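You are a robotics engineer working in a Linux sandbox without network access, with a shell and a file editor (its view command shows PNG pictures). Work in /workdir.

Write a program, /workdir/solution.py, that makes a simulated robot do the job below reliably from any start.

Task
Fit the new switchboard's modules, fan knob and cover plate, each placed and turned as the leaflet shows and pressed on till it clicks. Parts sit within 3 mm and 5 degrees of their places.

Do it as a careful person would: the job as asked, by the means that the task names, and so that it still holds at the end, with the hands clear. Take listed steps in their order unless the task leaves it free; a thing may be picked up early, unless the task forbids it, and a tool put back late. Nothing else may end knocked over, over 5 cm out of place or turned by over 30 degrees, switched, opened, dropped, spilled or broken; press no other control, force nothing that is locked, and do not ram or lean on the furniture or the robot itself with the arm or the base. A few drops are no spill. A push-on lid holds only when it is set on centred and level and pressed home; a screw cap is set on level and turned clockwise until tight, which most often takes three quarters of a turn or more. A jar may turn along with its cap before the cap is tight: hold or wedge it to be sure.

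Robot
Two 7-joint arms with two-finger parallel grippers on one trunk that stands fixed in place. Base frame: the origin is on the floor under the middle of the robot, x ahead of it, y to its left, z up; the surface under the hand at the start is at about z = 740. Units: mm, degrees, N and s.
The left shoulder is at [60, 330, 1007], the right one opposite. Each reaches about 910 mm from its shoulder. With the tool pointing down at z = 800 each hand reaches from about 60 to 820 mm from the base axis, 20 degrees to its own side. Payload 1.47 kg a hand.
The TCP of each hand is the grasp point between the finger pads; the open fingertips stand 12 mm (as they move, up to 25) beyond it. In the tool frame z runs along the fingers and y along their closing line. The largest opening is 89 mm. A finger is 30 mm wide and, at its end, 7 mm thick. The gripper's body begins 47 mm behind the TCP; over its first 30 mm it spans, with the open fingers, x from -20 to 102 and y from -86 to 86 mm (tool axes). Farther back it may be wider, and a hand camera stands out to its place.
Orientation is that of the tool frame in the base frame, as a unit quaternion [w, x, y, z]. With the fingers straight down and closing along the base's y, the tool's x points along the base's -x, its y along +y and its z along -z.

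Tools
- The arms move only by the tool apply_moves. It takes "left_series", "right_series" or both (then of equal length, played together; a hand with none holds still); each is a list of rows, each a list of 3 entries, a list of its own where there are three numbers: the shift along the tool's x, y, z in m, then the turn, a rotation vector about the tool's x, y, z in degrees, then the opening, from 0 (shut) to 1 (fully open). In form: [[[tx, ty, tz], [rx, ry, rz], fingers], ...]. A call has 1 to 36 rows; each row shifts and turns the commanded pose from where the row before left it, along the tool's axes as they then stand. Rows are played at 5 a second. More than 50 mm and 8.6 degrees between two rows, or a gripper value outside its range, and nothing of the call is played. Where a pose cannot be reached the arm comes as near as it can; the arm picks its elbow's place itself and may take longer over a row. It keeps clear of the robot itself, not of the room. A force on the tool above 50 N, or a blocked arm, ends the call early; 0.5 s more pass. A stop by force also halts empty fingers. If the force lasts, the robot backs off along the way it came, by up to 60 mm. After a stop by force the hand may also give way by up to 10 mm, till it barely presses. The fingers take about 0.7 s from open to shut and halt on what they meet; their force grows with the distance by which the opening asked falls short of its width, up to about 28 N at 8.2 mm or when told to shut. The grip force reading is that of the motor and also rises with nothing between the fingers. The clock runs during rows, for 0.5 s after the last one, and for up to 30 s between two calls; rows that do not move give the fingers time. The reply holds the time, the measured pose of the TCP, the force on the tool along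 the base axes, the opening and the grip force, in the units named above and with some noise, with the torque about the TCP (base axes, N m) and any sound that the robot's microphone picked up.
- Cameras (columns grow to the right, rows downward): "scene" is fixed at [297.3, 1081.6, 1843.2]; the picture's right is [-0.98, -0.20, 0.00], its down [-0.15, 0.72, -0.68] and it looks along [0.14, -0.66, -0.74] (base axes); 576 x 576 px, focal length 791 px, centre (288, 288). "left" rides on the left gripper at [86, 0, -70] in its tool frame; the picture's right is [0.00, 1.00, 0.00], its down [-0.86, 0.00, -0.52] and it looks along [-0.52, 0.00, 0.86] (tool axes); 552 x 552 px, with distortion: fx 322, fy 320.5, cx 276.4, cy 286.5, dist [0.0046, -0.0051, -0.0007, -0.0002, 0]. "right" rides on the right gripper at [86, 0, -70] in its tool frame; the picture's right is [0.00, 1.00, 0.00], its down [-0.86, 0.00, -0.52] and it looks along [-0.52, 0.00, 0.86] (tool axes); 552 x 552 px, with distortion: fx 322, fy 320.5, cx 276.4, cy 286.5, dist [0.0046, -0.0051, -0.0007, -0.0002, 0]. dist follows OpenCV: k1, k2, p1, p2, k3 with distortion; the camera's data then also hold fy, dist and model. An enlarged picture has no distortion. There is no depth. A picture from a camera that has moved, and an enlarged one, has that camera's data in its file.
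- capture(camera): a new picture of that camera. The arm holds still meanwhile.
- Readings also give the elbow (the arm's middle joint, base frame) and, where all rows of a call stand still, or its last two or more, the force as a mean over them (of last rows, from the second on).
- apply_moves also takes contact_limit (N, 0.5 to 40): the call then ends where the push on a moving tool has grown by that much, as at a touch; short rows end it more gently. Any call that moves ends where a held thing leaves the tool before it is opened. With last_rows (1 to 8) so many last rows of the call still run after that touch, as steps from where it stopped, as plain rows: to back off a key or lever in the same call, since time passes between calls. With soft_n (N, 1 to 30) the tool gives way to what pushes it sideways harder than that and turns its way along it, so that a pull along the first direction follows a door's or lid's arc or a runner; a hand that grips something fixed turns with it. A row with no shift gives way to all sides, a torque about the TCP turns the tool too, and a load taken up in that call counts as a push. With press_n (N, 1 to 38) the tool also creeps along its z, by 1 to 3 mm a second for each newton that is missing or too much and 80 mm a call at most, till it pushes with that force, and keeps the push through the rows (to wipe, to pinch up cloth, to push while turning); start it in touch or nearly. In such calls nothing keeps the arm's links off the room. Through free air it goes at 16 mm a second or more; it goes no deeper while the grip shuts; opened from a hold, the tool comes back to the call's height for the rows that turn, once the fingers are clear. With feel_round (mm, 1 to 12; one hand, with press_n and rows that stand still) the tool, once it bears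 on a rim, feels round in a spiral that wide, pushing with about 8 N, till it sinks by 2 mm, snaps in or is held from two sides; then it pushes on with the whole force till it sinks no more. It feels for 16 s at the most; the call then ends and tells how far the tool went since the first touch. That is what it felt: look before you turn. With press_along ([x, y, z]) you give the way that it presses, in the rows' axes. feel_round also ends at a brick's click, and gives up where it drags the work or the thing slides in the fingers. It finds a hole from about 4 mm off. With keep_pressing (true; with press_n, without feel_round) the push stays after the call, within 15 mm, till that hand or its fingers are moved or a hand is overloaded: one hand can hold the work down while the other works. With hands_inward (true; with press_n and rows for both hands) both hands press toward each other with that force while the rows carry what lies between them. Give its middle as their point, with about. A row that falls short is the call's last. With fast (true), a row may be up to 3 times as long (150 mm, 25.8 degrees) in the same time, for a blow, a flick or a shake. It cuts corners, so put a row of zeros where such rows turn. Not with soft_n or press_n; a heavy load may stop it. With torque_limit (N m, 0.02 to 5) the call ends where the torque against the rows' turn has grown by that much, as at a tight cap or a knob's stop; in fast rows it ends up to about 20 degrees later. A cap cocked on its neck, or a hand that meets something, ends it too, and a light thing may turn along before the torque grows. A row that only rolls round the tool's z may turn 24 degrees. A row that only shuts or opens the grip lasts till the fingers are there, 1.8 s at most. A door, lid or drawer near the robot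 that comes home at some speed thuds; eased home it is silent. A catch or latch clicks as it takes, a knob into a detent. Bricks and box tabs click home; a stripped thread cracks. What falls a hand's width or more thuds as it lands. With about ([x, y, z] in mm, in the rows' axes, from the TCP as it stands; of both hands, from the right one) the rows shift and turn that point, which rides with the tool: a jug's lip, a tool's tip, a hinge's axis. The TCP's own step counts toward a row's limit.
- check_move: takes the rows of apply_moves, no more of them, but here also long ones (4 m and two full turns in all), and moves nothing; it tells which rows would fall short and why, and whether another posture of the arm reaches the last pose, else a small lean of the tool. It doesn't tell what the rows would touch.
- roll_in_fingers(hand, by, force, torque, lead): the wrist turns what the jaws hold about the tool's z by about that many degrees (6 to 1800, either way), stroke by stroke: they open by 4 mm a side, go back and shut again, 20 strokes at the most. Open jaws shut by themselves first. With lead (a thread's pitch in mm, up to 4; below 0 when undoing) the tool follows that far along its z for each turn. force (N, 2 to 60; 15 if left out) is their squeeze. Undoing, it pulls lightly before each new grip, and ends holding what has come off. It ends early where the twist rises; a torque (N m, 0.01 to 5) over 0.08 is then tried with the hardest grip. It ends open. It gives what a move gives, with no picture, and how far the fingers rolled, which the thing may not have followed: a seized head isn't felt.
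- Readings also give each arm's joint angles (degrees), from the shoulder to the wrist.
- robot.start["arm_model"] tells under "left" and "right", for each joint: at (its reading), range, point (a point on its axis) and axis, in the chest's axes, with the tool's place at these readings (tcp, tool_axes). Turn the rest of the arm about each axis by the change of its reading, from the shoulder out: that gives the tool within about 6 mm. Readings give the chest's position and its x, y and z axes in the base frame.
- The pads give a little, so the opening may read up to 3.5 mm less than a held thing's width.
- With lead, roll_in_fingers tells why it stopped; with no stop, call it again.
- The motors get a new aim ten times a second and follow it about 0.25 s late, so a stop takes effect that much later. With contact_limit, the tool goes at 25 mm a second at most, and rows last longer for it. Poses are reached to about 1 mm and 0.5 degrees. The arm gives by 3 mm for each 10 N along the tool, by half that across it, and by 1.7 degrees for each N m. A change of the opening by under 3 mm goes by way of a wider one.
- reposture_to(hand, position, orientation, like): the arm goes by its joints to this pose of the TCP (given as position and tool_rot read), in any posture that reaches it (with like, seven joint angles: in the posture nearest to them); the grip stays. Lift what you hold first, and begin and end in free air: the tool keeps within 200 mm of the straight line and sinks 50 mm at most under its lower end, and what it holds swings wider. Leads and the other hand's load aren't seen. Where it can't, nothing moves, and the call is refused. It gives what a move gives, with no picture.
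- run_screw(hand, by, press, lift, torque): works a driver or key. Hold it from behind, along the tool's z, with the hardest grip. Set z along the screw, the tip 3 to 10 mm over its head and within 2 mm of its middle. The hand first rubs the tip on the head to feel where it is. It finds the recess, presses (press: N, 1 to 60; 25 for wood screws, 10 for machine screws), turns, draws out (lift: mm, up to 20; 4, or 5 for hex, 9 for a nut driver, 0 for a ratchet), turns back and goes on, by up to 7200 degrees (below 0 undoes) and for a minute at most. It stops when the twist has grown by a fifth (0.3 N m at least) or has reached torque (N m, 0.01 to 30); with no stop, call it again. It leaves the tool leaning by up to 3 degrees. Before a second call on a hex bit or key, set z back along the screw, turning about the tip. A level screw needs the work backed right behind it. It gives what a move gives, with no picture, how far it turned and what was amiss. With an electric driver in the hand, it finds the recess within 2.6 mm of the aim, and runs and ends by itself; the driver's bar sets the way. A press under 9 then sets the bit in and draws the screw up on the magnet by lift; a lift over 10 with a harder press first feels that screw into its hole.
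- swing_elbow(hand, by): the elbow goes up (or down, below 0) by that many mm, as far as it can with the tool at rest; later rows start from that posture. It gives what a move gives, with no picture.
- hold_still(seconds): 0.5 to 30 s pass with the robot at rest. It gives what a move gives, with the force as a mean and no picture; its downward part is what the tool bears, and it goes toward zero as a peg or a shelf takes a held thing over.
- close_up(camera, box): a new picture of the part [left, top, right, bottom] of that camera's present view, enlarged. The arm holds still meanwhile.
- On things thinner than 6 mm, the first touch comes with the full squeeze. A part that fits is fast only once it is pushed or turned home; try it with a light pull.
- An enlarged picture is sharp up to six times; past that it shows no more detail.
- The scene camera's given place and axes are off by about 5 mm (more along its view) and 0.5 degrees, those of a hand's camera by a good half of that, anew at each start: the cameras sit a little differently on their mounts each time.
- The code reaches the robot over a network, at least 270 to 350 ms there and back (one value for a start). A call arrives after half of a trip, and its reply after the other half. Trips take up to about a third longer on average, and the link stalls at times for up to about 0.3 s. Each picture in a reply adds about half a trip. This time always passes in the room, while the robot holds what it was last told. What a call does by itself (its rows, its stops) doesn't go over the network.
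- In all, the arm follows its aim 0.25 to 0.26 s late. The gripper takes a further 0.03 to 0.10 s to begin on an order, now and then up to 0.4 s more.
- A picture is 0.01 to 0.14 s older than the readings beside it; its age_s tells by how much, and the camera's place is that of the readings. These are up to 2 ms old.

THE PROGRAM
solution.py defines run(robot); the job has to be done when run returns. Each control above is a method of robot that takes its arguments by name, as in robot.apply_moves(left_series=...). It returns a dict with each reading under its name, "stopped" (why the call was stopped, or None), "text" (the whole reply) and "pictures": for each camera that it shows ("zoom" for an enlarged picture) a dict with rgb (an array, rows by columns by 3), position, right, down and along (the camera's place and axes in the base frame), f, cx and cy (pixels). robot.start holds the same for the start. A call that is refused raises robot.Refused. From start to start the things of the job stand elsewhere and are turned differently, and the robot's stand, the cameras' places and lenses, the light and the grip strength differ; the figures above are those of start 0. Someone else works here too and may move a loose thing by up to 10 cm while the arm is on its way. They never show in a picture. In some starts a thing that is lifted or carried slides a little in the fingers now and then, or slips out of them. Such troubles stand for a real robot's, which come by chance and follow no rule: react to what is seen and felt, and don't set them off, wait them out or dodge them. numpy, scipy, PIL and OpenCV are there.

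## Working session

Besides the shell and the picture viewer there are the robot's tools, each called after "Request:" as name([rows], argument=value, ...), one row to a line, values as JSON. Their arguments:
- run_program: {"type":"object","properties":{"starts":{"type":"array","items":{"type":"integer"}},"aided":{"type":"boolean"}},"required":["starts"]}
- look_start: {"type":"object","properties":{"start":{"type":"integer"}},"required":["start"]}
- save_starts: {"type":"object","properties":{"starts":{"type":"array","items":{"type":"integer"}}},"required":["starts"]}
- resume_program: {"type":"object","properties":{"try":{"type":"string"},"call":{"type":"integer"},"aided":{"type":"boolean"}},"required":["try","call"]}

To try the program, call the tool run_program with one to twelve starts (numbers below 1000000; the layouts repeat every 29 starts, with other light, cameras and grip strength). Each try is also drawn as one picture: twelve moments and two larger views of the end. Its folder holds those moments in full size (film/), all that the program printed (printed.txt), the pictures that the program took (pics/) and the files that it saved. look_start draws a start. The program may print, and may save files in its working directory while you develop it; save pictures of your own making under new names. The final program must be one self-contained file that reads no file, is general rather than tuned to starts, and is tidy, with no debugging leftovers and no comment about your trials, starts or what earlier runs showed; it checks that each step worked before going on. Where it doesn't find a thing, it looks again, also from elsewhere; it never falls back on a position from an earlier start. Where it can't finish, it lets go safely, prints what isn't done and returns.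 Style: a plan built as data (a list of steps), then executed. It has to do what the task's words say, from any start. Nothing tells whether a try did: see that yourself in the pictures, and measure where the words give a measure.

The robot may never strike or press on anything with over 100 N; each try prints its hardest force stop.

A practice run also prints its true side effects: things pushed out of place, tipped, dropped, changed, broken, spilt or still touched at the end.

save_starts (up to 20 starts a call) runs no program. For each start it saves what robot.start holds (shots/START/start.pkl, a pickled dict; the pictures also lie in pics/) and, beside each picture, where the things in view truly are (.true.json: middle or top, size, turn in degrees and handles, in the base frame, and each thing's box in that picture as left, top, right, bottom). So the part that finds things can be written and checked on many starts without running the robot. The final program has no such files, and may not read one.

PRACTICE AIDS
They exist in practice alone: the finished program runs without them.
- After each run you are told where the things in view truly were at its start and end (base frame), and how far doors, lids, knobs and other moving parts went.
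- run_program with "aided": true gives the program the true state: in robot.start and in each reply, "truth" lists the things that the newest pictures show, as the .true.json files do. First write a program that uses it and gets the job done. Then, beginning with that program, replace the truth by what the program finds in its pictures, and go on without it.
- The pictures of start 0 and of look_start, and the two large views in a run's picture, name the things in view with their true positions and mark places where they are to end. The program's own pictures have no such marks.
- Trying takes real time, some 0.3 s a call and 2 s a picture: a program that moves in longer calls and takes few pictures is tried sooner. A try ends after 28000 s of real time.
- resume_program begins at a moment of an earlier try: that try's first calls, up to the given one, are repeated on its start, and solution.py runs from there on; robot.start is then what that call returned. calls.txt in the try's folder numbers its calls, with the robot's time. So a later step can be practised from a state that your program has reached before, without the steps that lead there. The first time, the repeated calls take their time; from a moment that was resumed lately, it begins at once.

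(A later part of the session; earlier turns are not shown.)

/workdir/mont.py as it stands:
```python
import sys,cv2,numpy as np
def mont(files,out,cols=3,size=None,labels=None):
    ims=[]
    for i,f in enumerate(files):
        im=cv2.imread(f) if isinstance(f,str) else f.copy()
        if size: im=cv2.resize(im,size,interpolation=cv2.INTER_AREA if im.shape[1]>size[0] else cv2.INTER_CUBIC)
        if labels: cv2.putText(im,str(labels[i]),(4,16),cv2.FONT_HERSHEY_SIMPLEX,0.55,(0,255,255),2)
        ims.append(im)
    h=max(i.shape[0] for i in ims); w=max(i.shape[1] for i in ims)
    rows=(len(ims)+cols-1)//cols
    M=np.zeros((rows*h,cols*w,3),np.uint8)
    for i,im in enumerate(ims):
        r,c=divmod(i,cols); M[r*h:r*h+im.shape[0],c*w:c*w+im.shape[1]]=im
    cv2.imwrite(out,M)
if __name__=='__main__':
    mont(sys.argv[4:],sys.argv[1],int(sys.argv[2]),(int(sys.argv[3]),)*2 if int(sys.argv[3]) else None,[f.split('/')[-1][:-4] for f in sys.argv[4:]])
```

```bash
cd /workdir; cat hooks.py build.py dev.py; head -c 14000 runs/017_start0/printed.txt
```

```text
# ======== dev hooks
import pickle,time,traceback
np.set_printoptions(suppress=True,precision=1,linewidth=200)
_S=dict(n=0,t=0,calls=0,truth=None,depth=0,pics=0)
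def _log(*a): print('%3d %6.1f'%(_S['calls'],_S['t']),*a,flush=True)
def _pp(M): return None if M is None else '%s y%.1f t%.1f'%(M[:3,3].round(1),yaw_of(M),math.degrees(math.acos(min(1,M[2,2]))))
def _wrap(owner,name,after=None,before=None):
    f=owner[name] if isinstance(owner,dict) else getattr(owner,name)
    def g(*a,**k):
        if before: before(*a,**k)
        r=f(*a,**k)
        if after: after(r,*a,**k)
        return r
    if isinstance(owner,dict): owner[name]=g
    else: setattr(owner,name,g)
def _pic(r,h,d):
    _S['pics']+=1; r.n=_S['pics']
    dd=dict(d); dd['rgb']=cv2.imencode('.jpg',d['rgb'],[1,97,cv2.IMWRITE_JPEG_SAMPLING_FACTOR,cv2.IMWRITE_JPEG_SAMPLING_FACTOR_444])[1]
    pickle.dump(dict(data=dd,hand=r.hand_pose,mount=h.mount,tint=h.tint,gap=h.gap,side=h.side,truth=_S['truth'],call=_S['calls']),open('p%03d.pkl'%r.n,'wb'))
_wrap(Hand,'picture',_pic)
def _tr(kind,M):
    T=[t for t in _S['truth'] or [] if kind in t['name'] and 'tray' not in t['name']]
    if not T or M is None: return ''
    t=min(T,key=lambda t:np.linalg.norm(t['centre']-M[:3,3])); c=carry(M,(0,0,t['size'][2]/2 if kind!='grid' else -27))
    return ' | err %s y%.1f tilt%s'%((c-t['centre']).round(1),wrap(yaw_of(M)-t['yaw']),t['tilt'])
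def _keep(name,pic,**k): pickle.dump(k,open('a%03d_%s.pkl'%(pic.n,name),'wb'))
G=globals()
def _id(r,p,kinds,spot,within,*a,**k):
    _keep('identify',p,spot=spot,within=within,result=r and (r.kind,r.pose)); w,sh,f,kd=identify_.last[0] if hasattr(identify_,'last') else identify.last[0]
    _log('  identify p%d'%p.n,spot.round(),r and r.kind,_pp(f.pose),'%s w%d sh%.2f sup%.2f'%(kd,w,sh,f.support),_tr(kd,f.pose))
identify_=identify
_wrap(G,'identify',_id)
_wrap(G,'fit_cover',lambda r,p,at:(_keep('cover',p,at=at),_log('  cover p%d'%p.n,_pp(r and r.pose),_tr('cover',r and r.pose))))
_wrap(G,'fit_box',lambda r,p,done,at,*a,**k:(_keep('box',p,at=at,done=len(done),result=r.pose,hidden=[(s.corners) for s in k.get('hidden_by',())]),_log('  box p%d'%p.n,_pp(r.pose),'sup%.2f'%r.support,_tr('grid',r.pose))))
_wrap(G,'find_leaflet',lambda r,p,t:_log('  leaflet p%d'%p.n,_pp(r)))
_wrap(G,'calibrate',lambda r,h,v:_log('  cal',h.side,h.mount.round(2).tolist(),_pp(r)))
def _ih(r,p,kind,e):
    _keep('inhand',p,kind=kind,expected=e,result=r)
    if r is None: return _log('  inhand p%d NONE'%p.n)
    m=(0,0,KINDS[kind].waist); _log('  inhand p%d'%p.n,'shift',carry(r,m)-carry(e,m),'turn',Rotation.from_matrix(r[:3,:3]@e[:3,:3].T).as_rotvec(degrees=True),_tr(kind,p.hand_pose@r))
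_wrap(G,'fit_in_hand',_ih)
_wrap(Job,'carry_out',before=lambda j,s:_log('STEP',len(j.bench.done),s.kind))
_wrap(Job,'choose',lambda r,j,s:_log(' plan',r[0].kind,_pp(r[0].pose),r[1].hand.side,'w%d'%r[1].width,'pick',r[1].aim_for(r[0].pose).round(),'place',r[1].aim_for(r[2]).round(),'seat' if r[3] else 'RELAY'))
def _mv(r,h,*w,**k):
    if k.get('touch') or not r:
        _log('   move',h.side[0],'ok' if r else 'SHORT' if not h.reply['stopped'] else 'stop','to',np.array(w[-1]),'off',h.aim_of(h.measured,w[-1][3])-w[-1],'F',np.array(h.reply[h.side+'_contact_force']),'gap',h.gap,sounds(h.reply),
             '' if r or k.get('touch') else [l for l in h.reply['text'].splitlines() if 'short' in l or 'stop' in l]+[h.reply[h.side+'_joint angles']])
_wrap(Hand,'move',_mv)
_wrap(Hand,'open_to',lambda r,h,o:_log('   grip',round(o),'gap',h.gap,sounds(h.reply)))
_wrap(Hand,'can_follow',lambda r,h,w:r or _log('   cannot',h.side,np.array(w[-1]),_S.get('check','')[:260].replace('\n',' ')))
_wrap(G,'route',lambda r,h,a,b,*x:r or _log('   noroute',h.side,a,b))
_run=run
def _instrument(robot):
    for name in ('apply_moves','capture','close_up','check_move','reposture_to','swing_elbow','hold_still'):
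        def after(r,*a,_n=name,**k):
            _S['calls']+=1; _S['t']=r.get('t',_S['t'])
            if r.get('truth'): _S['truth']=r['truth']
            if _n=='check_move': _S['check']=r['text'][r['text'].find('short'):]
            elif sounds(r): _log('   SOUND',sounds(r))
        _wrap(robot,name,after)
def run(robot):
    _instrument(robot); t0=time.time()
    try: _run(robot)
    except Exception: traceback.print_exc(file=__import__('sys').stdout)
    print('real %.0f s, cpu %.0f s, %d pictures'%(time.time()-t0,time.process_time(),_S['pics']))
import glob,sys
s=''.join(open(f).read() for f in sorted(glob.glob('/workdir/src/*.py')))
if '--dev' in sys.argv:
    s=s.replace('    return Thing(kind, fit.pose) if share','    identify.last = sorted(judged, key=lambda entry: -entry[0])\n    return Thing(kind, fit.pose) if share')
    s+=open('/workdir/hooks.py').read()
for a in sys.argv[1:]:
    if a.endswith('.py'): s+='\n'+open(a).read()
open('/workdir/solution.py','w').write(s); compile(s,'solution.py','exec'); print(len(s.splitlines()),'lines')
import glob,pickle,json,sys
exec(''.join(open(f).read() for f in sorted(glob.glob('/workdir/src/*.py'))))
from mont import mont
np.set_printoptions(suppress=True,precision=2,linewidth=170)
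def load(f): return pickle.load(open(f,'rb'))
def hand_pose_of(d):
    M=np.eye(4); M[:3,:3]=Rotation.from_matrix(np.stack([d['right'],d['down'],d['along']],1)).as_matrix(); M[:3,3]=d['position']; return M@inverse(CAMERA_ON_TOOL)
def overlay(pic,shape,at,im=None,col=(0,255,0),k=1,hidden_by=()):
    if im is None: im=cv2.resize(pic.data['rgb'][:,:,::-1],None,fx=k,fy=k,interpolation=cv2.INTER_CUBIC).copy()
    e=outline(pic,shape,at,1.0,hidden_by)
    for p in pic.project(e.points): cv2.circle(im,tuple(((p*k-.5)*16).astype(int)),16,col,-1,shift=4)
    return im
import time
def pic_of(d,mount=np.zeros(6),tint=np.ones(3),gap=88.7): return Picture(d['data'],d['hand'],mount,tint,placed(finger_solids(gap)+[PALM],d['hand']))
def sets(): return [(f.split('/')[1][9:],load(f)) for f in sorted(glob.glob('runs/01[56]_*/data.pkl'))]
def truth(D,n): return [t for t in D['truth'] if n in t['name']]
def looks_img(p):
    L=p.looks; im=L[...,0:1]*np.array([255,255,255])+L[...,1:2]*np.array([90,90,90])+L[...,2:3]*np.array([0,0,255])+L[...,3:4]*np.array([0,220,220])+p.ground[...,1:]*np.array([120,0,0])+p.ground[...,:1]*np.array([0,25,60])
    im=im*p.clear[...,None]+(1-p.clear[...,None])*np.array([0,70,0]); return np.clip(im,0,255).astype(np.uint8)
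  5   12.4   leaflet p1 [782.2  57.5 740. ] y-98.2 t0.0
  6   12.4   box p2 [585.3  71.9 799.6] y-91.0 t0.3 sup0.96  | err [-0.8  0.   5.6] y-0.0 tilt0
  9   19.8   box p3 [585.   69.6 798.5] y-90.9 t0.4 sup1.00  | err [-1.2 -2.5  4.5] y0.1 tilt0
 12   26.9   box p4 [585.8  70.8 799.2] y-91.0 t0.3 sup0.99  | err [-0.1 -1.1  5.2] y0.0 tilt0
 15   31.3   box p5 [584.8  72.4 799.3] y-91.0 t0.5 sup0.99  | err [-1.4  0.5  5.3] y0.0 tilt0
 18   35.2   box p6 [587.7  72.3 799.2] y-91.0 t0.2 sup1.00  | err [1.6 0.3 5.2] y0.0 tilt0
 18   35.2   cal left [-0.53, 0.08, 5.3, 0.3, 0.06, -0.05] [586.4  72.  794.2] y-90.9 t0.0
 22   45.3    move r SHORT to [494.  143.2 882.5 -37.6  50. ] off [ 3.3 -3.   1.1  0.  -0.1] F [ 0.1 -0.3  0.1] gap 88.7  [[-84.5, -58.9, 126.3, 76.7, -6.6, 65.1, 98.6]]
 25   47.4   box p7 [587.8  74.3 794.1] y-90.9 t0.3 sup1.00  | err [1.9 2.5 0.1] y0.1 tilt0
 28   53.6   box p8 [583.3  70.3 794.5] y-91.1 t0.2 sup0.99  | err [-2.9 -1.7  0.5] y-0.1 tilt0
 30   58.2    move r SHORT to [515.   17.5 909.7  37.4  35. ] off [-2.8  3.3 -0.3 -0.1  0. ] F [ 0.  -0.4 -0.1] gap 88.7  [[-94.2, -13.1, 135.9, 130.3, 41.6, 6.9, -31.9]]
 33   59.6   box p9 [584.   73.8 794.6] y-91.0 t0.5 sup0.99  | err [-2.2  1.9  0.6] y0.0 tilt0
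 36   63.3   box p10 [587.1  74.8 794.6] y-91.1 t0.4 sup0.99  | err [1.2 3.  0.6] y-0.1 tilt0
 36   63.3   cal right [2.02, -0.1, 0.8, 0.07, 0.31, 0.04] [586.3  71.5 793.7] y-91.0 t0.0
 42   72.2   identify p12 [ 629. -174.  744.] regulator [ 624.3 -177.3  743.7] y-26.2 t0.3 regulator w608 sh0.91 sup0.96  | err [ 0.3 -0.2 -0.3] y-0.2 tilt0
 43   72.2   identify p13 [439.  57. 740.] charger [434.1  59.4 740.1] y-125.8 t1.7 charger w339 sh0.72 sup0.87  | err [0.8 0.1 0.1] y0.2 tilt0
 44   72.2   identify p14 [722. -80. 740.] knob [720.6 -83.4 740.2] y172.1 t0.0 knob w147 sh0.72 sup0.87  | err [0.6 0.6 0.7] y-0.9 tilt0
 45   72.2   identify p15 [638. 378. 740.] None [621.3 383.8 749.9] y-106.9 t85.9 charger w52 sh-0.00 sup0.82  | err [188.5 309.8  -4.1] y19.1 tilt0
 46   72.2   identify p16 [486. 336. 744.] None [498.5 349.3 757.3] y141.2 t86.0 knob w-40 sh-0.35 sup0.31  | err [-216.2  438.6   10.8] y-31.8 tilt0
 50   98.8   cover p18 [518.6 429.  750. ] y18.1 t0.3  | err [-0.4 -0.  -2. ] y-179.9 tilt0
 56  106.8   identify p20 [ 523. -342.  744.] blank [ 523.  -338.9  743.3] y148.7 t0.9 blank w309 sh0.70 sup0.87  | err [-0.2  0.3 -0.7] y-0.3 tilt0
 57  106.8   identify p21 [ 607. -284.  744.] socket [ 607.8 -283.5  742.7] y8.7 t0.3 socket w565 sh0.89 sup0.96  | err [-0.2  0.5 -1.3] y-0.3 tilt0
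 58  106.8   identify p22 [ 544. -173.  744.] rocker [ 545.1 -172.2  743.9] y-154.8 t1.4 rocker w292 sh0.78 sup0.78  | err [ 0.7  0.6 -0.1] y0.2 tilt0
 59  106.8   identify p23 [ 402. -401.  740.] rocker [ 394.5 -402.5  739.6] y127.3 t0.5 rocker w372 sh0.71 sup0.93  | err [-0.5  0.4 -0.4] y-0.7 tilt0
 60  106.8   identify p24 [ 471. -210.  744.] rocker [ 470.5 -213.   743.9] y106.5 t1.5 rocker w318 sh0.71 sup0.83  | err [ 0.4  0.4 -0.1] y-0.5 tilt0
 61  106.8   identify p25 [ 747. -399.  740.] rocker [ 747.4 -398.1  739.9] y-39.7 t0.7 rocker w317 sh0.86 sup0.90  | err [ 0.2  0.  -0.1] y0.3 tilt0
 62  106.8   identify p26 [ 924. -164.  740.] None [ 913.2 -151.6  740.5] y-98.2 t0.1 regulator w-17 sh0.68 sup0.18  | err [289.2  25.4  -3.5] y-72.2 tilt0
 63  106.8   identify p27 [ 384. -200.  740.] indicator [ 372.5 -193.5  740.2] y30.1 t0.9 indicator w377 sh0.67 sup0.83  | err [1.3 0.4 0.2] y0.1 tilt0
 64  106.8   identify p28 [ 724. -313.  740.] power [ 729.2 -311.1  740.4] y142.3 t0.1 power w397 sh0.88 sup1.00  | err [ 0.2 -0.1  0.4] y0.3 tilt0
 64  106.8 STEP 0 rocker
 65  106.8  plan rocker [ 470.5 -213.   743.9] y106.5 t1.5 left w44 pick [ 470. -212.  788.  -74.    0.] place [622. 128. 818.  89.  -1.] seat
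 70  149.0   identify p29 [ 470. -213.  744.] rocker [ 470.2 -212.6  744.2] y106.8 t0.6 rocker w375 sh0.81 sup0.91  | err [0.1 0.3 0.2] y-0.2 tilt0
 72  155.2    move l ok to [ 469.6 -212.6  788.7  -73.1   -1.9] off [-0.1 -0.6  0.3 -0.2  0. ] F [ 0.  -0.2 -1. ] gap 60.1  
 73  156.9    grip 0 gap 44.5 
 77  167.0   inhand p30 shift [0.2 0.  0.5] turn [-0.  -2.2 -0.1]  | err [-0.1  0.1  0.4] y0.1 tilt0
 78  167.0   box p31 [586.4  71.9 794.2] y-91.0 t0.2 sup0.91  | err [ 0.5 -0.2  0.2] y0.0 tilt0
 80  172.0    move l ok to [620.3 125.4 842.2  88.8   0.8] off [ 0.9  0.7  0.4  0.1 -0.1] F [-0.1  0.3 -0.6] gap 44.5  
 81  174.2    move l ok to [620.9 126.4 829.2  88.8   0.8] off [ 1.2 -0.6  2.4  0.1 -0.3] F [-1.5 -1.4  3.5] gap 44.5  
 82  175.6    grip 51 gap 50.6 
 86  179.8    grip 0 gap 0.0 
 87  183.5    move l stop to [620.2 126.7 822.1  73.9   0. ] off [ 0.9  1.1 13.4  0.2  0.2] F [-0.1  0.5  1.1] gap 0.0  
 88  185.6    move l stop to [621.8 127.6 818.1  74.    0. ] off [ 0.6 -0.7 15.5  0.   0. ] F [-0.3  0.  -0.1] gap 0.0  
 89  188.1    SOUND heard: snap
 89  188.1    move l stop to [621.8 127.6 814.1  74.    0. ] off [ 1.4 -0.4 16.1  0.   0. ] F [-0.1  0.1  0.4] gap 0.0 heard: snap 
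 90  189.3 STEP 1 rocker
 91  189.3  plan rocker [ 545.1 -172.2  743.9] y-154.8 t1.4 left w21 pick [ 545. -172.  790.  -65.    0.] place [621. 106. 820.  -1.   0.] seat
 94  195.5   identify p32 [ 545. -172.  744.] rocker [ 543.8 -172.7  744.3] y-154.7 t0.2 rocker w297 sh0.83 sup0.86  | err [-0.1  0.2  0.3] y0.3 tilt0
 96  202.0    move l ok to [ 543.6 -173.1  790.4  -64.6   -0.2] off [ 1.7  1.3 -0.1 -0.   0.2] F [-0.2  0.4 -0.2] gap 36.6  
 97  203.3    grip 0 gap 21.9 
101  208.6   inhand p33 shift [-0.1 -0.   0.5] turn [-0.3 -0.5  0.2]  | err [-0.4 -0.2  0.2] y-0.2 tilt0
102  208.6   box p34 [586.3  71.7 794. ] y-91.0 t0.2 sup0.96  | err [ 0.2 -0.3 -0. ] y0.0 tilt0
104  212.9    move l ok to [620.8 106.4 843.6  -0.5   0.5] off [ 1.2 -0.1  0.1  0.2 -0.2] F [-0.1  0.3  0. ] gap 21.9  
105  214.6    move l stop to [620.1 105.4 832.6  -0.9   0.5] off [ 0.8 -0.7  6.1  0.5 -0.2] F [-0.1  0.3  0.4] gap 21.9  
109  217.2   inhand p35 shift [-0.1 -0.   0.2] turn [-0.1 -0.2 -0. ]  | err [-0.4  0.5  0.5] y-0.7 tilt1
110  217.2   box p36 [586.1  72.1 794. ] y-91.0 t0.2 sup0.95  | err [-0.   0.2  0. ] y0.0 tilt0
112  221.5    move l ok to [620.1 105.7 843.8  -0.5   0.7] off [ 0.4 -0.8  1.   0.2 -0.3] F [ 0.2 -1.   0.5] gap 21.9  
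113  224.4    move l ok to [620.7 106.4 832.8  -0.9   0.7] off [ 0.3 -1.4  1.6 -0.1 -0.4] F [-1.5 -2.1  2. ] gap 21.9  
114  225.6    grip 28 gap 27.9 
118  230.2    grip 0 gap 0.0 
119  234.0    move l stop to [620.9 104.2 822.   -0.9   0. ] off [ 0.9  0.  13.1 -0.1 -0. ] F [ 0.4  0.1 -0.4] gap 0.0  
120  235.9    move l stop to [621.2 105.3 818.   -1.    0. ] off [ 0.9 -1.3 16.5 -0.1 -0. ] F [ 0.   0.  -0.2] gap 0.0  
121  238.4    SOUND heard: snap
121  238.4    move l stop to [621.2 105.3 814.   -1.    0. ] off [ 1.2 -0.8 16.  -0.1 -0. ] F [ 0.4 -0.3  0.4] gap 0.0 heard: snap 
122  239.7 STEP 2 rocker
123  239.7    cannot right [620.7  82.6 835.5  89.    0.5] short: row 8, 9 (row 8: the arm would meet the other arm; short by 67.0 mm and 18.0 degrees; no clear posture reaches the last pose from here; it does with the tool turned by [30.0, -1.0, 0.0] degrees about the base axes)
124  239.7    cannot right [620.8  82.5 837.1  -1.   -0.2] short: row 6, 7 (row 6: the arm would meet the other arm; short by 70.0 mm and 7.0 degrees; no clear posture reaches the last pose from here; it does with the tool turned by [30.0, -1.0, 0.0] degrees about the base axes)
125  239.7    cannot right [620.7  80.9 835.6  89.   12.5] short: row 8, 9 (row 8: the arm would meet the other arm; short by 31.0 mm and 8.0 degrees; no clear posture reaches the last pose from here; it does with the tool turned by [15.0, 0.0, 0.0] degrees about the base axes)
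126  239.7    cannot right [620.8  82.6 835.5 -91.   -0.7] short: row 5, 6 (row 5: the arm would meet the other arm; short by 69.0 mm and 7.0 degrees; no clear posture reaches the last pose from here; it does with the tool turned by [-1.0, -30.0, 0.0] degrees about the base axes)
127  239.7    cannot right [620.7  82.6 837.1  -1.    0.2] short: row 10, 11 (row 10: the arm would meet the other arm; short by 71.0 mm and 18.0 degrees; no clear posture reaches the last pose from here; it does with the tool turned by [30.0, -1.0, 0.0] degrees about the base axes)
128  239.7    cannot right [618.8  82.6 837.2  -1.   11.8] short: row 6, 7 (row 6: the arm would meet the other arm; short by 65.0 mm and 7.0 degrees; no clear posture reaches the last pose from here; it does with the tool turned by [10.0, -11.0, 2.0] degrees about the base axes)
129  239.7    cannot right [620.8  82.6 835.5  89.    0.7] short: row 8, 9 (row 8: the arm would meet the other arm; short by 69.0 mm and 7.0 degrees; no clear posture reaches the last pose from here; it does with the tool turned by [30.0, -1.0, 0.0] degrees about the base axes)
130  239.7    cannot right [620.7  82.6 837.1 179.   -0.2] short: row 7, 8 (row 7: the arm would meet the other arm; short by 70.0 mm and 18.0 degrees; no clear posture reaches the last pose from here; it does with the tool turned by [30.0, -1.0, 0.0] degrees about the base axes)
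131  239.7    cannot right [620.7  82.6 835.5 -91.   -0.5] short: row 10, 11 (row 10: the arm would meet the other arm; short by 68.0 mm and 28.0 degrees; no clear posture reaches the last pose from here; it does with the tool turned by [-1.0, -30.0, 0.0] degrees about the base axes)
132  239.7  plan rocker [ 394.5 -402.5  739.6] y127.3 t0.5 right w44 pick [ 392. -400.  784.  -53.   24.] place [621.  79. 819.  89.  24.] seat
137  251.6   identify p37 [ 395. -403.  740.] rocker [ 395.1 -403.1  740. ] y127.4 t0.7 rocker w349 sh0.82 sup0.97  | err [ 0.1 -0.3 -0. ] y-0.6 tilt0
139  259.6    move r ok to [ 391.2 -399.8  784.8  -52.4   24. ] off [ 0.9 -1.6  2.9 -0.3  0.3] F [ 1.  -0.4  0.5] gap 59.9  
140  261.3    grip 0 gap 44.3 
144  267.6   inhand p38 shift [-1.7  0.   2.3] turn [-0.2  0.7  0.1]  | err [0.2 0.3 0.2] y-0.4 tilt0
145  267.6   box p39 [586.4  71.8 793.8] y-91.0 t0.1 sup0.99  | err [ 0.4 -0.2 -0.2] y-0.0 tilt0
147  271.7    move r ok to [618.8  81.9 844.3  89.5  23.7] off [ 1.8 -1.6  0.4 -0.2 -0.2] F [-0.2 -0.1 -0.2] gap 44.3  
148  273.9    move r ok to [619.3  81.2 831.3  89.4  23.7] off [ 1.8 -1.5  3.2  0.  -0.1] F [-0.3  0.6  3.4] gap 44.3  
149  275.2    grip 51 gap 50.3 
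153  280.9    grip 0 gap 0.0 
154  284.7    move r stop to [619.3  90.7 824.5  88.9  15. ] off [ 3.6 -2.7 13.5  0.  -0.5] F [-0.4  0.4  1. ] gap 0.0  
155  286.8    move r stop to [621.2  89.6 820.5  89.   15. ] off [ 2.5 -1.3 17.1 -0.  -0.4] F [-0.3 -0.4  1.2] gap 0.0  
156  289.4    SOUND heard: snap
156  289.4    move r stop to [621.2  89.6 816.5  89.   15. ] off [ 2.3 -1.2 16.7 -0.4 -0.3] F [-0.3 -0.7  0.8] gap 0.0 heard: snap 
157  290.6 STEP 3 rocker
158  290.6  plan rocker [ 747.4 -398.1  739.9] y-39.7 t0.7 right w21 pick [ 747. -398.  786.   50.   -0.] place [621.  60. 820.  -1.  -0.] seat
161  294.9   identify p40 [ 747. -398.  740.] rocker [ 747.2 -397.8  740.4] y-39.8 t0.2 rocker w334 sh0.74 sup0.96  | err [0.2 0.3 0.4] y0.2 tilt0
162  298.8    move r SHORT to [ 747.5 -397.7  814.5   50.2   -0.3] off [-2.2  0.7 -4.   0.2 -0.1] F [-0.9 -0.2  0. ] gap 36.3  [[-13.5, 56.5, 14.8, 58.6, -13.5, 67.0, -50.1]]
163  301.0    move r ok to [ 747.5 -397.7  786.5   50.2   -0.3] off [ 1.4 -0.7 -0.4 -0.1 -0.1] F [-0.9  0.  -1.4] gap 36.3  
164  302.2    grip 0 gap 22.1 
168  306.8   inhand p41 shift [-1.1  0.   0.2] turn [ 0.1 -0.8 -0.3]  | err [-0.5  0.5  0.1] y0.2 tilt0
169  306.8   box p42 [586.3  71.8 793.6] y-91.0 t0.1 sup0.94  | err [ 0.2 -0.2 -0.4] y-0.0 tilt0
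171  310.9    move r ok to [619.   59.6 842.9  -1.1   0.7] off [ 2.6 -0.6  1.4 -0.5  0.3] F [ 0.5 -0.5 -0.7] gap 22.1  
172  313.3    move r stop to [619.   60.4 831.9  -0.8   0.7] off [ 2.2 -0.7  1.8 -0.3  0.3] F [-1.5 -0.1  0.4] gap 22.1  
173  314.6    grip 28 gap 28.2 
177  320.4    grip 0 gap 0.0 
178  324.1    move r stop to [618.1  59.9 821.5  -0.9   0. ] off [ 4.4  0.6 13.6 -0.2  0.5] F [-0.4 -0.4  0.7] gap 0.0  
179  326.2    move r stop to [620.6  60.  817.5  -1.    0. ] off [ 2.3  0.8 17.  -0.1  0. ] F [-0.5 -0.5  1. ] gap 0.0  
180  328.5    SOUND heard: snap
180  328.5    move r stop to [620.6  60.  813.5  -1.    0. ] off [ 1.6  0.3 16.6 -0.   0.1] F [-0.4  0.   0.5] gap 0.0 heard: snap 
181  329.8 STEP 4 regulator
182  329.8  plan regulator [ 624.3 -177.3  743.7] y-26.2 t0.3 right w44 pick [ 624. -177.  788.   64.   -0.] place [620.  26. 818.  -1.   0.] seat
185  333.5   identify p43 [ 624. -177.  744.] regulator [ 623.6 -176.9  743.6] y-26.3 t0.3 regulator w582 sh0.86 sup0.97  | err [-0.4  0.2 -0.4] y-0.3 tilt0
187  339.2    move r ok to [ 621.2 -177.6  788.1   63.8   -0. ] off [ 1.3  0.4 -1.4 -0.3  0.1] F [ 0.  -0.2  0.2] gap 59.1  
188  340.9    grip 0 gap 44.5 
192  347.1   inhand p44 shift [ 0.3 -0.1 -0.8] turn [ 0.  -0.8  0.1]  | err [-0.8  0.2 -0.7] y-0.2 tilt0
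193  347.1   box p45 [585.9  71.6 793.4] y-91.1 t0.1 sup0.92  | err [-0.1 -0.4 -0.6] y-0.1 tilt0
195  352.3    move r ok to [616.5  25.7 840.1  -0.8   1. ] off [ 2.4 -0.6  0.7 -0.2  0.1] F [ 0.7  0.7 -0.9] gap 44.5  
196  354.3    move r stop to [616.6  26.4 830.1  -0.7   1. ] off [ 4.2 -0.5  6.8 -0.3  0.1] F [ 0.5 -0.1  0.2] gap 44.5  
200  356.9   inhand p46 shift [ 0. -0. -0.] turn [0. 0. 0.]  | err [-1.1  0.5 -0.9] y-0.2 tilt1
201  356.9   box p47 [586.2  71.8 793.5] y-91.1 t0.2 sup0.92  | err [ 0.1 -0.2 -0.5] y-0.1 tilt0
203  361.4    move r ok to [620.   26.3 840.3  -0.7   1. ] off [-2.1  0.1 -1.4 -0.5  0.1] F [-0.7  0.3  0. ] gap 44.5  
204  363.3    move r stop to [621.3  25.9 830.3  -0.4   1. ] off [-1.9  0.9  5.4 -0.  -0. ] F [-0.4 -0.6 -0.3] gap 44.5  
208  365.9   inhand p48 shift [ 0.  0. -0.] turn [0. 0. 0.]  | err [-0.5 -0.1 -0.4] y-0.3 tilt1
209  365.9   box p49 [586.3  71.9 793.6] y-91.0 t0.2 sup0.93  | err [ 0.2 -0.1 -0.4] y-0.0 tilt0
211  370.4    move r ok to [620.6  25.4 840.3  -0.6   1. ] off [-1.   0.7 -0.2 -0.  -0.1] F [0.5 0.1 0.6] gap 44.5  
212  372.4    move r ok to [6
```

```bash
cd /workdir; tail -c +14000 runs/017_start0/printed.txt | cut -c1-190 | grep -v cannot | tail -n 150; ls runs/017_start0 | grep -v pkl; head -50 runs/017_start0/calls.txt | cut -c1-200
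```

```text
620.3  25.5 830.3  -0.8   1. ] off [-1.5  1.  -0.2 -0.2 -0.1] F [-0.1  0.1 -0.9] gap 44.5  
213  373.8    grip 50 gap 50.1 
217  379.4    grip 17 gap 17.0 
218  383.4    SOUND heard: snap
218  383.4    move r stop to [620.3  25.3 819.7  -0.9   0. ] off [-1.2  0.2  9.1 -0.2  0. ] F [-1.4  0.2  1.9] gap 17.0 heard: snap 
219  384.6 STEP 5 socket
220  384.6  plan socket [ 607.8 -283.5  742.7] y8.7 t0.3 right w44 pick [ 608. -284.  787.   99.    0.] place [552.  95. 818.  -1.  -0.] seat
223  389.4   identify p50 [ 608. -284.  744.] socket [ 607.8 -284.   743.7] y8.8 t0.2 socket w606 sh0.88 sup0.97  | err [-0.2  0.  -0.3] y-0.2 tilt0
225  395.7    move r ok to [ 608.9 -282.9  788.2   99.1   -0.3] off [-1.5 -1.  -0.1  0.   0.1] F [ 0.3 -0.7  0.4] gap 59.3  
226  397.4    grip 0 gap 44.3 
230  403.1   inhand p51 shift [-0.8 -0.   0.4] turn [-0.  -0.8  0.2]  | err [-1.1  0.2  0. ] y-0.2 tilt0
231  403.1   box p52 [586.6  71.8 793.8] y-91.1 t0.1 sup0.95  | err [ 0.6 -0.2 -0.2] y-0.1 tilt0
233  407.7    move r ok to [555.7  94.6 841.7  -0.8   0.6] off [-1.7  0.  -1.7 -0.1 -0.1] F [-0.4  0.3  0.1] gap 44.3  
234  409.4    move r stop to [554.8  94.8 828.7  -0.8   0.6] off [-0.3 -0.2  9.5 -0.2 -0.1] F [ 0.6 -0.1  1.4] gap 44.3  
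238  412.0   inhand p53 shift [ 0.1  0.  -0.5] turn [-0.1  0.8 -0. ]  | err [-0.8  0.3 -0.3] y-0.2 tilt1
239  412.0   box p54 [586.7  71.6 793.6] y-91.1 t0.1 sup0.96  | err [ 0.6 -0.4 -0.4] y-0.1 tilt0
241  416.6    move r ok to [554.4  94.6 841.   -0.8  -0.2] off [-1.6  0.2  0.7 -0.3  0.2] F [ 0.1  0.5 -1.2] gap 44.3  
242  418.6    move r stop to [555.   94.4 828.   -0.6  -0.2] off [-2.2  0.6  8.1  0.2  0.2] F [-0.4 -0.1 -0.3] gap 44.3  
246  421.2   inhand p55 shift [-0.   0.  -0.2] turn [-0.   0.4 -0.1]  | err [-0.4  0.2  0.4] y0.4 tilt0
247  421.2   box p56 [586.5  71.9 793.8] y-91.1 t0.1 sup0.96  | err [ 0.5 -0.1 -0.2] y-0.1 tilt0
249  425.7    move r ok to [554.8  93.8 841.   -0.9  -0.6] off [-0.4 -0.2  0.4 -0.1  0.2] F [ 0.1 -0.4 -0.2] gap 44.3  
250  427.9    move r ok to [553.8  95.1 828.   -0.8  -0.6] off [-0.7  0.1 -0.1 -0.1  0.2] F [0.3 0.3 0.2] gap 44.3  
251  429.2    grip 50 gap 50.2 
255  433.9    grip 0 gap 0.1 
256  437.9    SOUND heard: snap
256  437.9    move r stop to [555.   95.  819.1  -1.3   0. ] off [-2.6 -0.1  9.   0.5  0. ] F [-0.1 -0.4 -0.9] gap 0.1 heard: snap 
257  439.1 STEP 6 indicator
258  439.1  plan indicator [ 372.5 -193.5  740.2] y30.1 t0.9 right w21 pick [ 372. -194.  786.  120.    0.] place [553. 128. 820.  -1.   0.] seat
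261  444.9   identify p57 [ 372. -194.  740.] indicator [ 371.2 -194.4  739.6] y30.1 t0.4 indicator w388 sh0.86 sup0.97  | err [ 0.1 -0.4 -0.4] y0.1 tilt0
263  450.5    move r ok to [ 371.3 -192.3  785.7  119.9   -0. ] off [-0.  -1.   0.2  0.4  0.1] F [-0.3  1.1  0.2] gap 36.6  
264  451.8    grip 0 gap 22.1 
268  457.8   inhand p58 shift [-1.3  0.  -0. ] turn [0.  0.1 0.3]  | err [ 0.  -0.3 -0.9] y0.2 tilt1
269  457.8   box p59 [586.8  71.8 793.6] y-91.0 t0.1 sup0.93  | err [ 0.7 -0.2 -0.4] y-0.0 tilt0
271  462.4    move r ok to [556.7 126.3 842.7  -1.2   0. ] off [-2.7  0.5 -0.7  0.3 -0. ] F [0.2 1.3 0.1] gap 22.1  
272  464.9    move r stop to [557.1 127.9 829.7  -1.1   0. ] off [-3.5  0.3  0.9  0.1 -0.2] F [-0.6  2.1 -2.3] gap 22.1  
273  466.2    grip 28 gap 27.8 
277  471.2    grip 0 gap 0.0 
278  474.9    move r stop to [555.8 128.1 821.6  -1.2   0. ] off [-4.   1.3 13.9  0.2 -0.1] F [-0.3  0.4  0.9] gap 0.0  
279  477.1    move r stop to [553.3 128.7 817.6  -1.    0. ] off [-1.4  0.6 16.1  0.1 -0.1] F [ 0.4 -0.9  0.7] gap 0.0  
280  479.7    SOUND heard: snap
280  479.7    move r stop to [553.3 128.7 813.6  -1.    0. ] off [-2.2 -0.3 16.5  0.1  0.1] F [0.  0.  0.9] gap 0.0 heard: snap 
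281  481.6 STEP 7 power
282  481.6  plan power [ 729.2 -311.1  740.4] y142.3 t0.1 right w44 pick [ 729. -311.  785.  -38.   -0.] place [552.  61. 818.  89.  -0.] seat
285  486.6   identify p60 [ 729. -311.  740.] None [ 728.4 -310.6  739.2] y142.0 t1.0 power w361 sh0.19 sup0.94  | err [-0.5  0.2 -0.8] y0.0 tilt0
290  499.1   identify p62 [ 922. -165.  740.] None [ 941.1 -141.6  760.4] y105.7 t83.8 regulator w-61 sh0.52 sup0.03  | err [ 301.9 -172.9  -31.4] y-163.3 tilt0
291  499.1   identify p63 [ 726. -312.  740.] power [ 729.1 -311.   740.5] y142.3 t0.1 power w398 sh0.87 sup1.00  | err [0.1 0.  0.5] y0.3 tilt0
292  499.1   identify p64 [ 540. -363.  744.] None [ 522.4 -343.4  744.1] y157.3 t0.1 blank w7 sh0.46 sup0.33  | err [-0.6 -4.4  0.1] y8.3 tilt0
293  499.1  plan power [ 729.1 -311.   740.5] y142.3 t0.1 right w44 pick [ 729. -311.  785.  -38.   -0.] place [552.  61. 818.  89.  -0.] seat
296  524.9   identify p65 [ 729. -311.  740.] None [ 728.4 -310.5  739.5] y142.2 t0.9 power w368 sh0.19 sup0.95  | err [-0.5  0.3 -0.5] y0.2 tilt0
297  535.2    move r SHORT to [ 729.1 -311.   866.9  -37.7    0. ] off [-0.4  2.6  3.5  0.3  0.1] F [-0.2  0.1  1. ] gap 60.3  [[2.4, 45.6, -0.9, 66.5, 0.8, 67.8, 38.9]]
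301  537.8   identify p67 [ 921. -165.  740.] None [ 939.  -141.8  761.5] y-166.9 t86.6 regulator w-67 sh0.51 sup0.02  | err [ 299.9 -173.4  -31.3] y-75.9 tilt0
302  537.8   identify p68 [ 726. -312.  740.] power [ 729.2 -311.1  740.4] y142.3 t0.1 power w398 sh0.87 sup1.00  | err [ 0.2 -0.1  0.4] y0.3 tilt0
303  537.8   identify p69 [ 539. -364.  744.] None [ 544.4 -353.5  752.6] y179.8 t83.8 rocker w118 sh0.40 sup0.56  | err [ -90.5 -405.7  -35.7] y-89.2 tilt1
304  537.8  plan power [ 729.2 -311.1  740.4] y142.3 t0.1 right w21 pick [ 729. -311.  787. -128.    0.] place [552.  61. 820.  -1.   0.] seat
307  565.0   identify p70 [ 729. -311.  740.] power [ 729.  -311.3  740.3] y142.3 t0.5 power w454 sh0.85 sup0.95  | err [-0.1 -0.3  0.3] y0.3 tilt0
309  570.7    move r ok to [ 727.1 -309.9  786.4 -127.8   -0.3] off [ 1.  -0.  -1.8  0.3  0.3] F [ 0.1  0.1 -0.3] gap 36.7  
310  571.9    grip 0 gap 22.3 
311  573.6    move r SHORT to [ 728.6 -311.3  828.4 -127.7   -0.3] off [ 0.7 -0.1 -4.7  0.1  0.3] F [ 0.  -0.3 -0.7] gap 22.3  [[8.9, 49.2, -11.7, 69.1, 10.0, 62.7, 124.2]]
314  581.8   inhand p71 shift [ 0.3 -0.  -1.8] turn [ 0.1 -0.6  0. ]  | err [0.  0.3 0.3] y-0.2 tilt0
315  581.8   box p72 [586.7  71.8 793.7] y-91.1 t0.1 sup0.92  | err [ 0.6 -0.2 -0.3] y-0.1 tilt0
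317  586.2    move r ok to [552.1  61.7 841.1  -0.8   0.7] off [-0.9 -1.6  2.3 -0.4  0.2] F [-0.1  0.4  1.2] gap 22.3  
318  588.4    move r stop to [552.4  62.8 829.1  -0.6   0.7] off [-0.8 -1.6  8.1 -0.1  0.1] F [-0.3 -0.3 -0.4] gap 22.3  
322  591.1   inhand p73 shift [ 0.1 -0.  -0.1] turn [0. 0. 0.]  | err [-0.2  0.2  0.2] y-0.2 tilt1
323  591.1   box p74 [586.6  71.8 793.8] y-91.1 t0.1 sup0.93  | err [ 0.5 -0.2 -0.2] y-0.1 tilt0
325  595.7    move r ok to [552.1  62.4 841.   -0.8   0.7] off [ 0.4 -1.2 -0.9  0.1  0.1] F [-0.2  1.3 -0.8] gap 22.3  
326  598.0    move r stop to [550.8  62.4 829.   -1.2   0.7] off [ 0.4 -1.4  2.6  0.   0.1] F [ 0.1 -2.8 -0.5] gap 22.3  
327  599.2    grip 28 gap 28.0 
331  604.5    grip 0 gap 0.0 
332  608.1    move r stop to [553.3  61.9 821.7  -0.9   0. ] off [-0.2 -0.5 13.7 -0.4  0.2] F [ 0.1 -0.6 -0.4] gap 0.0  
333  610.0    move r stop to [551.9  61.2 817.7  -1.1   0. ] off [ 1.2  0.6 16.5 -0.2  0.2] F [-0.2  0.   0.6] gap 0.0  
334  612.8    SOUND heard: snap
334  612.8    move r stop to [551.9  61.2 813.7  -1.1   0. ] off [ 1.2 -0.4 16.6 -0.2  0.2] F [-0.2 -0.7  0.7] gap 0.0 heard: snap 
335  614.0 STEP 8 blank
336  614.0  plan blank [ 523.  -338.9  743.3] y148.7 t0.9 right w21 pick [ 523. -339.  789.   59.   -0.] place [551.  16. 820.  -1.   0.] seat
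339  617.5   identify p75 [ 523. -339.  744.] blank [ 523.3 -339.   743.5] y-31.3 t0.6 blank w234 sh0.42 sup0.93  | err [ 0.2  0.2 -0.5] y179.7 tilt0
341  628.5    move r ok to [ 523.9 -337.1  789.6   58.8   -0.1] off [-0.6 -1.   0.3 -0.2  0.2] F [ 0.4 -0.3  0.3] gap 36.9  
342  629.7    grip 0 gap 21.7 
346  633.6   inhand p76 shift [-2.  -0.1  0.7] turn [ 0.2 -0.5 -0.3]  | err [-0.7  0.2 -0.6] y0.3 tilt1
347  633.6   box p77 [587.1  71.7 793.8] y-91.1 t0.1 sup0.93  | err [ 1.1 -0.3 -0.2] y-0.1 tilt0
349  637.9    move r ok to [553.   16.1 843.7  -1.2   0.7] off [ 0.3 -0.6  0.1 -0.2 -0. ] F [-0.9 -0.4 -0.9] gap 21.7  
350  639.8    move r stop to [553.   16.4 830.7  -1.1   0.7] off [ 0.5 -0.5  9.4 -0.4 -0. ] F [0.5 0.3 1.3] gap 21.7  
354  642.3   inhand p78 shift [-0.1  0.   0.1] turn [ 0.1 -0.1  0. ]  | err [-0.8 -0.4 -0.7] y-0.3 tilt1
355  642.3   box p79 [586.6  71.7 794.1] y-91.1 t0.0 sup0.92  | err [-0.3 -0.3  0.1] y-0.1 tilt0
357  646.4    move r ok to [553.6  15.9 844.1  -1.2   0.8] off [ 0.9 -0.3 -0.4 -0.3 -0.1] F [-0.2  0.1 -0.7] gap 21.7  
358  648.1    move r stop to [551.9  16.2 831.1  -1.    0.8] off [ 1.6 -1.5  8.9 -0.5 -0.1] F [-1.  -0.5  0. ] gap 21.7  
362  650.7   inhand p80 shift [ 0.  0. -0.] turn [0.1 0.1 0.1]  | err [-1.1  0.4 -0.9] y-0.3 tilt1
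363  650.7   box p81 [586.9  71.8 793.9] y-91.1 t0.1 sup0.92  | err [-0.1 -0.2 -0.1] y-0.1 tilt0
365  655.0    move r ok to [553.5  17.3 843.9  -1.    0.7] off [-0.4 -0.4  0.7 -0.  -0. ] F [0.2 0.2 0.5] gap 21.7  
366  657.4    move r stop to [553.5  16.4 830.9  -1.2   0.7] off [-1.3 -0.2  2.7  0.2 -0.2] F [ 0.1  0.6 -0.9] gap 21.7  
367  658.6    grip 28 gap 28.2 
371  662.9    grip 0 gap 0.0 
372  666.6    move r stop to [551.   17.3 819.2  -1.1   0. ] off [ 0.6 -0.6 13.8  0.1 -0. ] F [ 0.  -0.5  1. ] gap 0.0  
373  668.5    move r stop to [551.3  16.2 815.2  -1.1   0. ] off [ 0.4  0.3 16.9  0.  -0. ] F [ 0.3  0.9 -0.5] gap 0.0  
374  671.0    SOUND heard: snap
374  671.0    move r stop to [551.3  16.2 811.2  -1.1   0. ] off [ 1.1  0.4 16.4  0.  -0. ] F [0.2 0.2 1.4] gap 0.0 heard: snap 
375  672.2 STEP 9 charger
376  672.2  plan charger [434.1  59.4 740.1] y-125.8 t1.7 right w44 pick [434.  59. 785.  54.   0.] place [552.  39. 818.  89.  -2.] seat
379  675.7   identify p82 [434.  59. 740.] charger [433.1  58.2 739.4] y-126.4 t0.5 charger w404 sh0.90 sup0.94  | err [ 0.  -0.8 -0.6] y-0.4 tilt0
381  681.3    move r ok to [432.5  58.7 783.8  53.8  -1.2] off [-0.2 -1.2 -0.9 -0.3  0.2] F [0.8 0.4 0.5] gap 59.4  
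382  683.3    grip 0 gap 44.4 
385  687.7    move r SHORT to [552.   39.3 860.4  88.9  -1.6] off [ 3.2 -2.5 -0.7  0.1  0.2] F [ 0.1  0.5 -0.1] gap 44.4  [[22.0, 36.2, 19.5, 86.1, -14.5, 60.8, -43.6]]
388  689.0   inhand p83 shift [-0.1 -0.2 -0. ] turn [ 0.2  0.9 -0.3]  | err [-0.4 -1.6 -0.6] y0.2 tilt1
389  689.0   box p84 [586.5  72.  794.3] y-91.2 t0.4 sup0.93  | err [-0.6  0.1  0.3] y-0.2 tilt0
391  693.3    move r ok to [554.   39.6 841.7  88.6  -2.5] off [-2.5  0.7  1.6 -0.2 -0. ] F [-0.5  0.1  0.4] gap 44.4  
392  695.2    move r stop to [554.2  39.2 828.7  88.7  -2.5] off [-2.3  0.8  9.  -0.4 -0. ] F [ 0.3 -0.9  0.9] gap 44.4  
396  697.8   inhand p85 shift [ 0.7  0.1 -0.6] turn [ 0.1 -1.4 -0.3]  | err [-0.6 -0.5 -0.3] y-0.0 tilt1
397  697.8   box p86 [586.7  72.1 794.3] y-91.2 t0.4 sup0.88  | err [-0.5  0.2  0.3] y-0.2 tilt0
399  702.1    move r ok to [554.2  37.2 841.2  88.5  -1. ] off [-4.1  0.6 -1.6 -0.2 -0.3] F [ 0.3  0.4 -0.5] gap 44.4  
400  703.9    move r stop to [554.2  38.1 828.2  88.4  -1. ] off [-3.7  0.3  8.2  0.2 -0.5] F [-0.5 -0.8  2. ] gap 44.4  
401  705.1    move r SHORT to [551.7  38.7 860.2  88.2  -1. ] off [-3.9  1.7 -0.3 -0.2 -0.4] F [0.  0.  0.1] gap 44.4  [[22.4, 35.8, 19.7, 86.8, -14.0, 60.9, -42.2]]
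404  706.5   inhand p87 shift [-0.6 -0.1  0.5] turn [-0.   1.2  0.1]  | err [ 0.2 -1.2 -1.3] y0.5 tilt0
405  706.5   box p88 [586.7  72.  794.3] y-91.2 t0.4 sup0.94  | err [-0.5  0.1  0.3] y-0.2 tilt0
407  710.7    move r ok to [551.4  39.8 841.6  88.2  -2.2] off [ 1.1 -0.5  0.4  0.2  0.4] F [-0.5 -0.3 -0.1] gap 44.4  
408  712.5    move r stop to [550.6  40.2 828.6  88.1  -2.2] off [ 1.3 -2.1  7.3  0.4  0.3] F [-0.6 -1.   1.5] gap 44.4  
409  713.8    grip 51 gap 50.7 
413  719.8    grip 0 gap 0.2 
414  723.5    move r stop to [551.   39.2 819.6  -1.2   0. ] off [ 0.5 -1.4 13.7  0.  -0.1] F [ 0.7  0.3 -0.7] gap 0.2  
415  725.3    move r stop to [551.5  39.  815.6  -1.2   0. ] off [ 1.1  0.2 16.7  0.  -0. ] F [-0.2 -0.1  0.2] gap 0.2  
416  727.5    SOUND heard: snap
416  727.5    move r stop to [551.5  39.  811.6  -1.2   0. ] off [ 2.  -0.4 16.4  0.  -0. ] F [ 0.5  0.1 -0.5] gap 0.2 heard: snap 
417  728.8 STEP 10 knob
418  728.8  plan knob [720.6 -83.4 740.2] y172.1 t0.0 right w26 pick [717. -85. 772.  22.  24.] place [622.  23. 835. 119.  24.] seat
421  733.9   identify p89 [721. -83. 740.] knob [720.7 -83.4 740.2] y166.2 t0.0 knob w156 sh0.79 sup0.89  | err [0.7 0.6 0.7] y-6.8 tilt0
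423  739.8    move r ok to [715.8 -83.5 772.3  15.8  24. ] off [ 0.7  0.4 -0.8  0.2  0.3] F [-0.1 -0.1 -0.1] gap 41.1  
424  741.2    grip 0 gap 25.9 
425  743.0    move r SHORT to [716.7 -84.5 814.3  16.2  24. ] off [-0.6 -1.3 -4.  -0.1  0.3] F [0.3 0.6 0.2] gap 25.9  [[19.7, 41.4, 0.9, 93.7, -5.9, 20.8, 9.4]]
427  749.4    move r SHORT to [622.2  22.7 877.3 118.8  24. ] off [ 1.1  0.4  5.1  0.1 -0.1] F [-0.3 -0.8 -0.1] gap 25.9  [[4.0, 50.1, 34.2, 67.8, -1.8, 68.2, -90.6]]
430  750.8   inhand p90 shift [-0.6 -0.1 -0.2] turn [ 0.  -0.4 -1.4]  | err [-0.7  1.3 -0.5] y-5.7 tilt0
431  750.8   box p91 [586.5  72.  793.9] y-91.0 t0.3 sup0.95  | err [-0.7  0.  -0.1] y-0.0 tilt0
433  755.7    move r ok to [622.1  24.5 849.  117.8  24.4] off [ 0.1 -0.3 -1.7 -0.3  0.1] F [ 0.1  0.4 -0.1] gap 25.9  
434  757.6    move r stop to [622.1  23.6 840.  118.   24.4] off [-0.2 -0.1  2.8 -0.4  0.2] F [0.2 0.  0.1] gap 25.9  
435  758.8    grip 32 gap 32.4 
439  764.1    grip 0 gap 0.1 
440  768.3    SOUND heard: snap
440  768.3    move r stop to [619.6  25.2 834.3 118.8   0. ] off [-0.4  1.4  9.1  0.2  0.1] F [-0.5  0.6  1.5] gap 0.1 heard: snap 
441  769.7 STEP 11 cover
444  769.7  plan cover [518.6 429.  750. ] y18.1 t0.3 left w23 pick [517. 428. 777.  18.  12.] place [586.  74. 821. -91.  12.] seat
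449  779.2   cover p92 [518.9 429.1 751.2] y18.0 t0.2  | err [-0.1  0.1 -0.8] y180.0 tilt0
451  784.3    move l ok to [515.7 430.3 778.4  18.   12.1] off [ 0.9 -0.1 -1.1 -0.1 -0.6] F [ 1.   0.  -0.4] gap 37.9  
452  785.7    grip 0 gap 23.2 
456  791.4   inhand p93 shift [-0.2  0.  -1.3] turn [ 0.2  0.2 -0.1]  | err [-0.3  0.4 -0.4] y-179.9 tilt1
457  791.4   box p94 [586.7  72.2 794. ] y-91.0 t0.3 sup0.86  | err [-0.4  0.3  0. ] y0.0 tilt0
459  797.0    move l ok to [586.4  74.2 841.9 -91.3  11.7] off [-0.1 -0.4 -0.8  0.1  0.2] F [-0.6  0.  -0.3] gap 23.2  
460  798.6    move l ok to [586.8  74.1 834.9 -91.1  11.7] off [ 0.5 -1.1 -0.2 -0.   0.2] F [ 0.5 -0.6 -0.9] gap 23.2  
461  799.9    grip 29 gap 29.9 
465  804.1    grip 0 gap 0.0 
466  808.3    SOUND heard: snap
466  808.3    move l stop to [586.2  73.8 818.5 -90.8   0. ] off [ 0.3 -1.2  8.3 -0.2  0. ] F [-1.  -0.3 -0.3] gap 0.0 heard: snap 
All parts are fitted.
real 1435 s, cpu 179 s, 94 pictures
calls.txt
film
film.png
pics
printed.txt
solution.py
1 0.2 s check_move
2 6.1 s apply_moves
3 6.4 s check_move
4 12.4 s apply_moves
5 12.7 s capture
6 14.8 s close_up
7 16.8 s check_move
8 19.8 s apply_moves
9 20.1 s close_up
10 21.1 s check_move
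11 26.9 s apply_moves
12 27.2 s close_up
13 28.2 s check_move
14 31.3 s apply_moves
15 31.6 s close_up
16 32.6 s check_move
17 35.2 s apply_moves
18 35.5 s close_up
19 36.8 s check_move
20 40.4 s apply_moves
21 40.7 s check_move
22 45.3 s apply_moves
23 45.6 s check_move
24 47.4 s apply_moves
25 47.7 s close_up
26 48.5 s check_move
27 53.6 s apply_moves
28 53.9 s close_up
29 54.9 s check_move
30 58.2 s apply_moves
31 58.6 s check_move
32 59.6 s apply_moves
33 59.9 s close_up
34 60.8 s check_move
35 63.3 s apply_moves
36 63.6 s close_up
37 64.6 s check_move
38 68.1 s apply_moves
39 68.4 s check_move
40 72.2 s apply_moves
41 72.6 s capture
42 74.0 s close_up
43 76.2 s close_up
44 78.5 s close_up
45 80.6 s close_up
46 87.9 s close_up
47 95.6 s check_move
48 98.8 s apply_moves
49 99.1 s capture
50 100.5 s close_up
```

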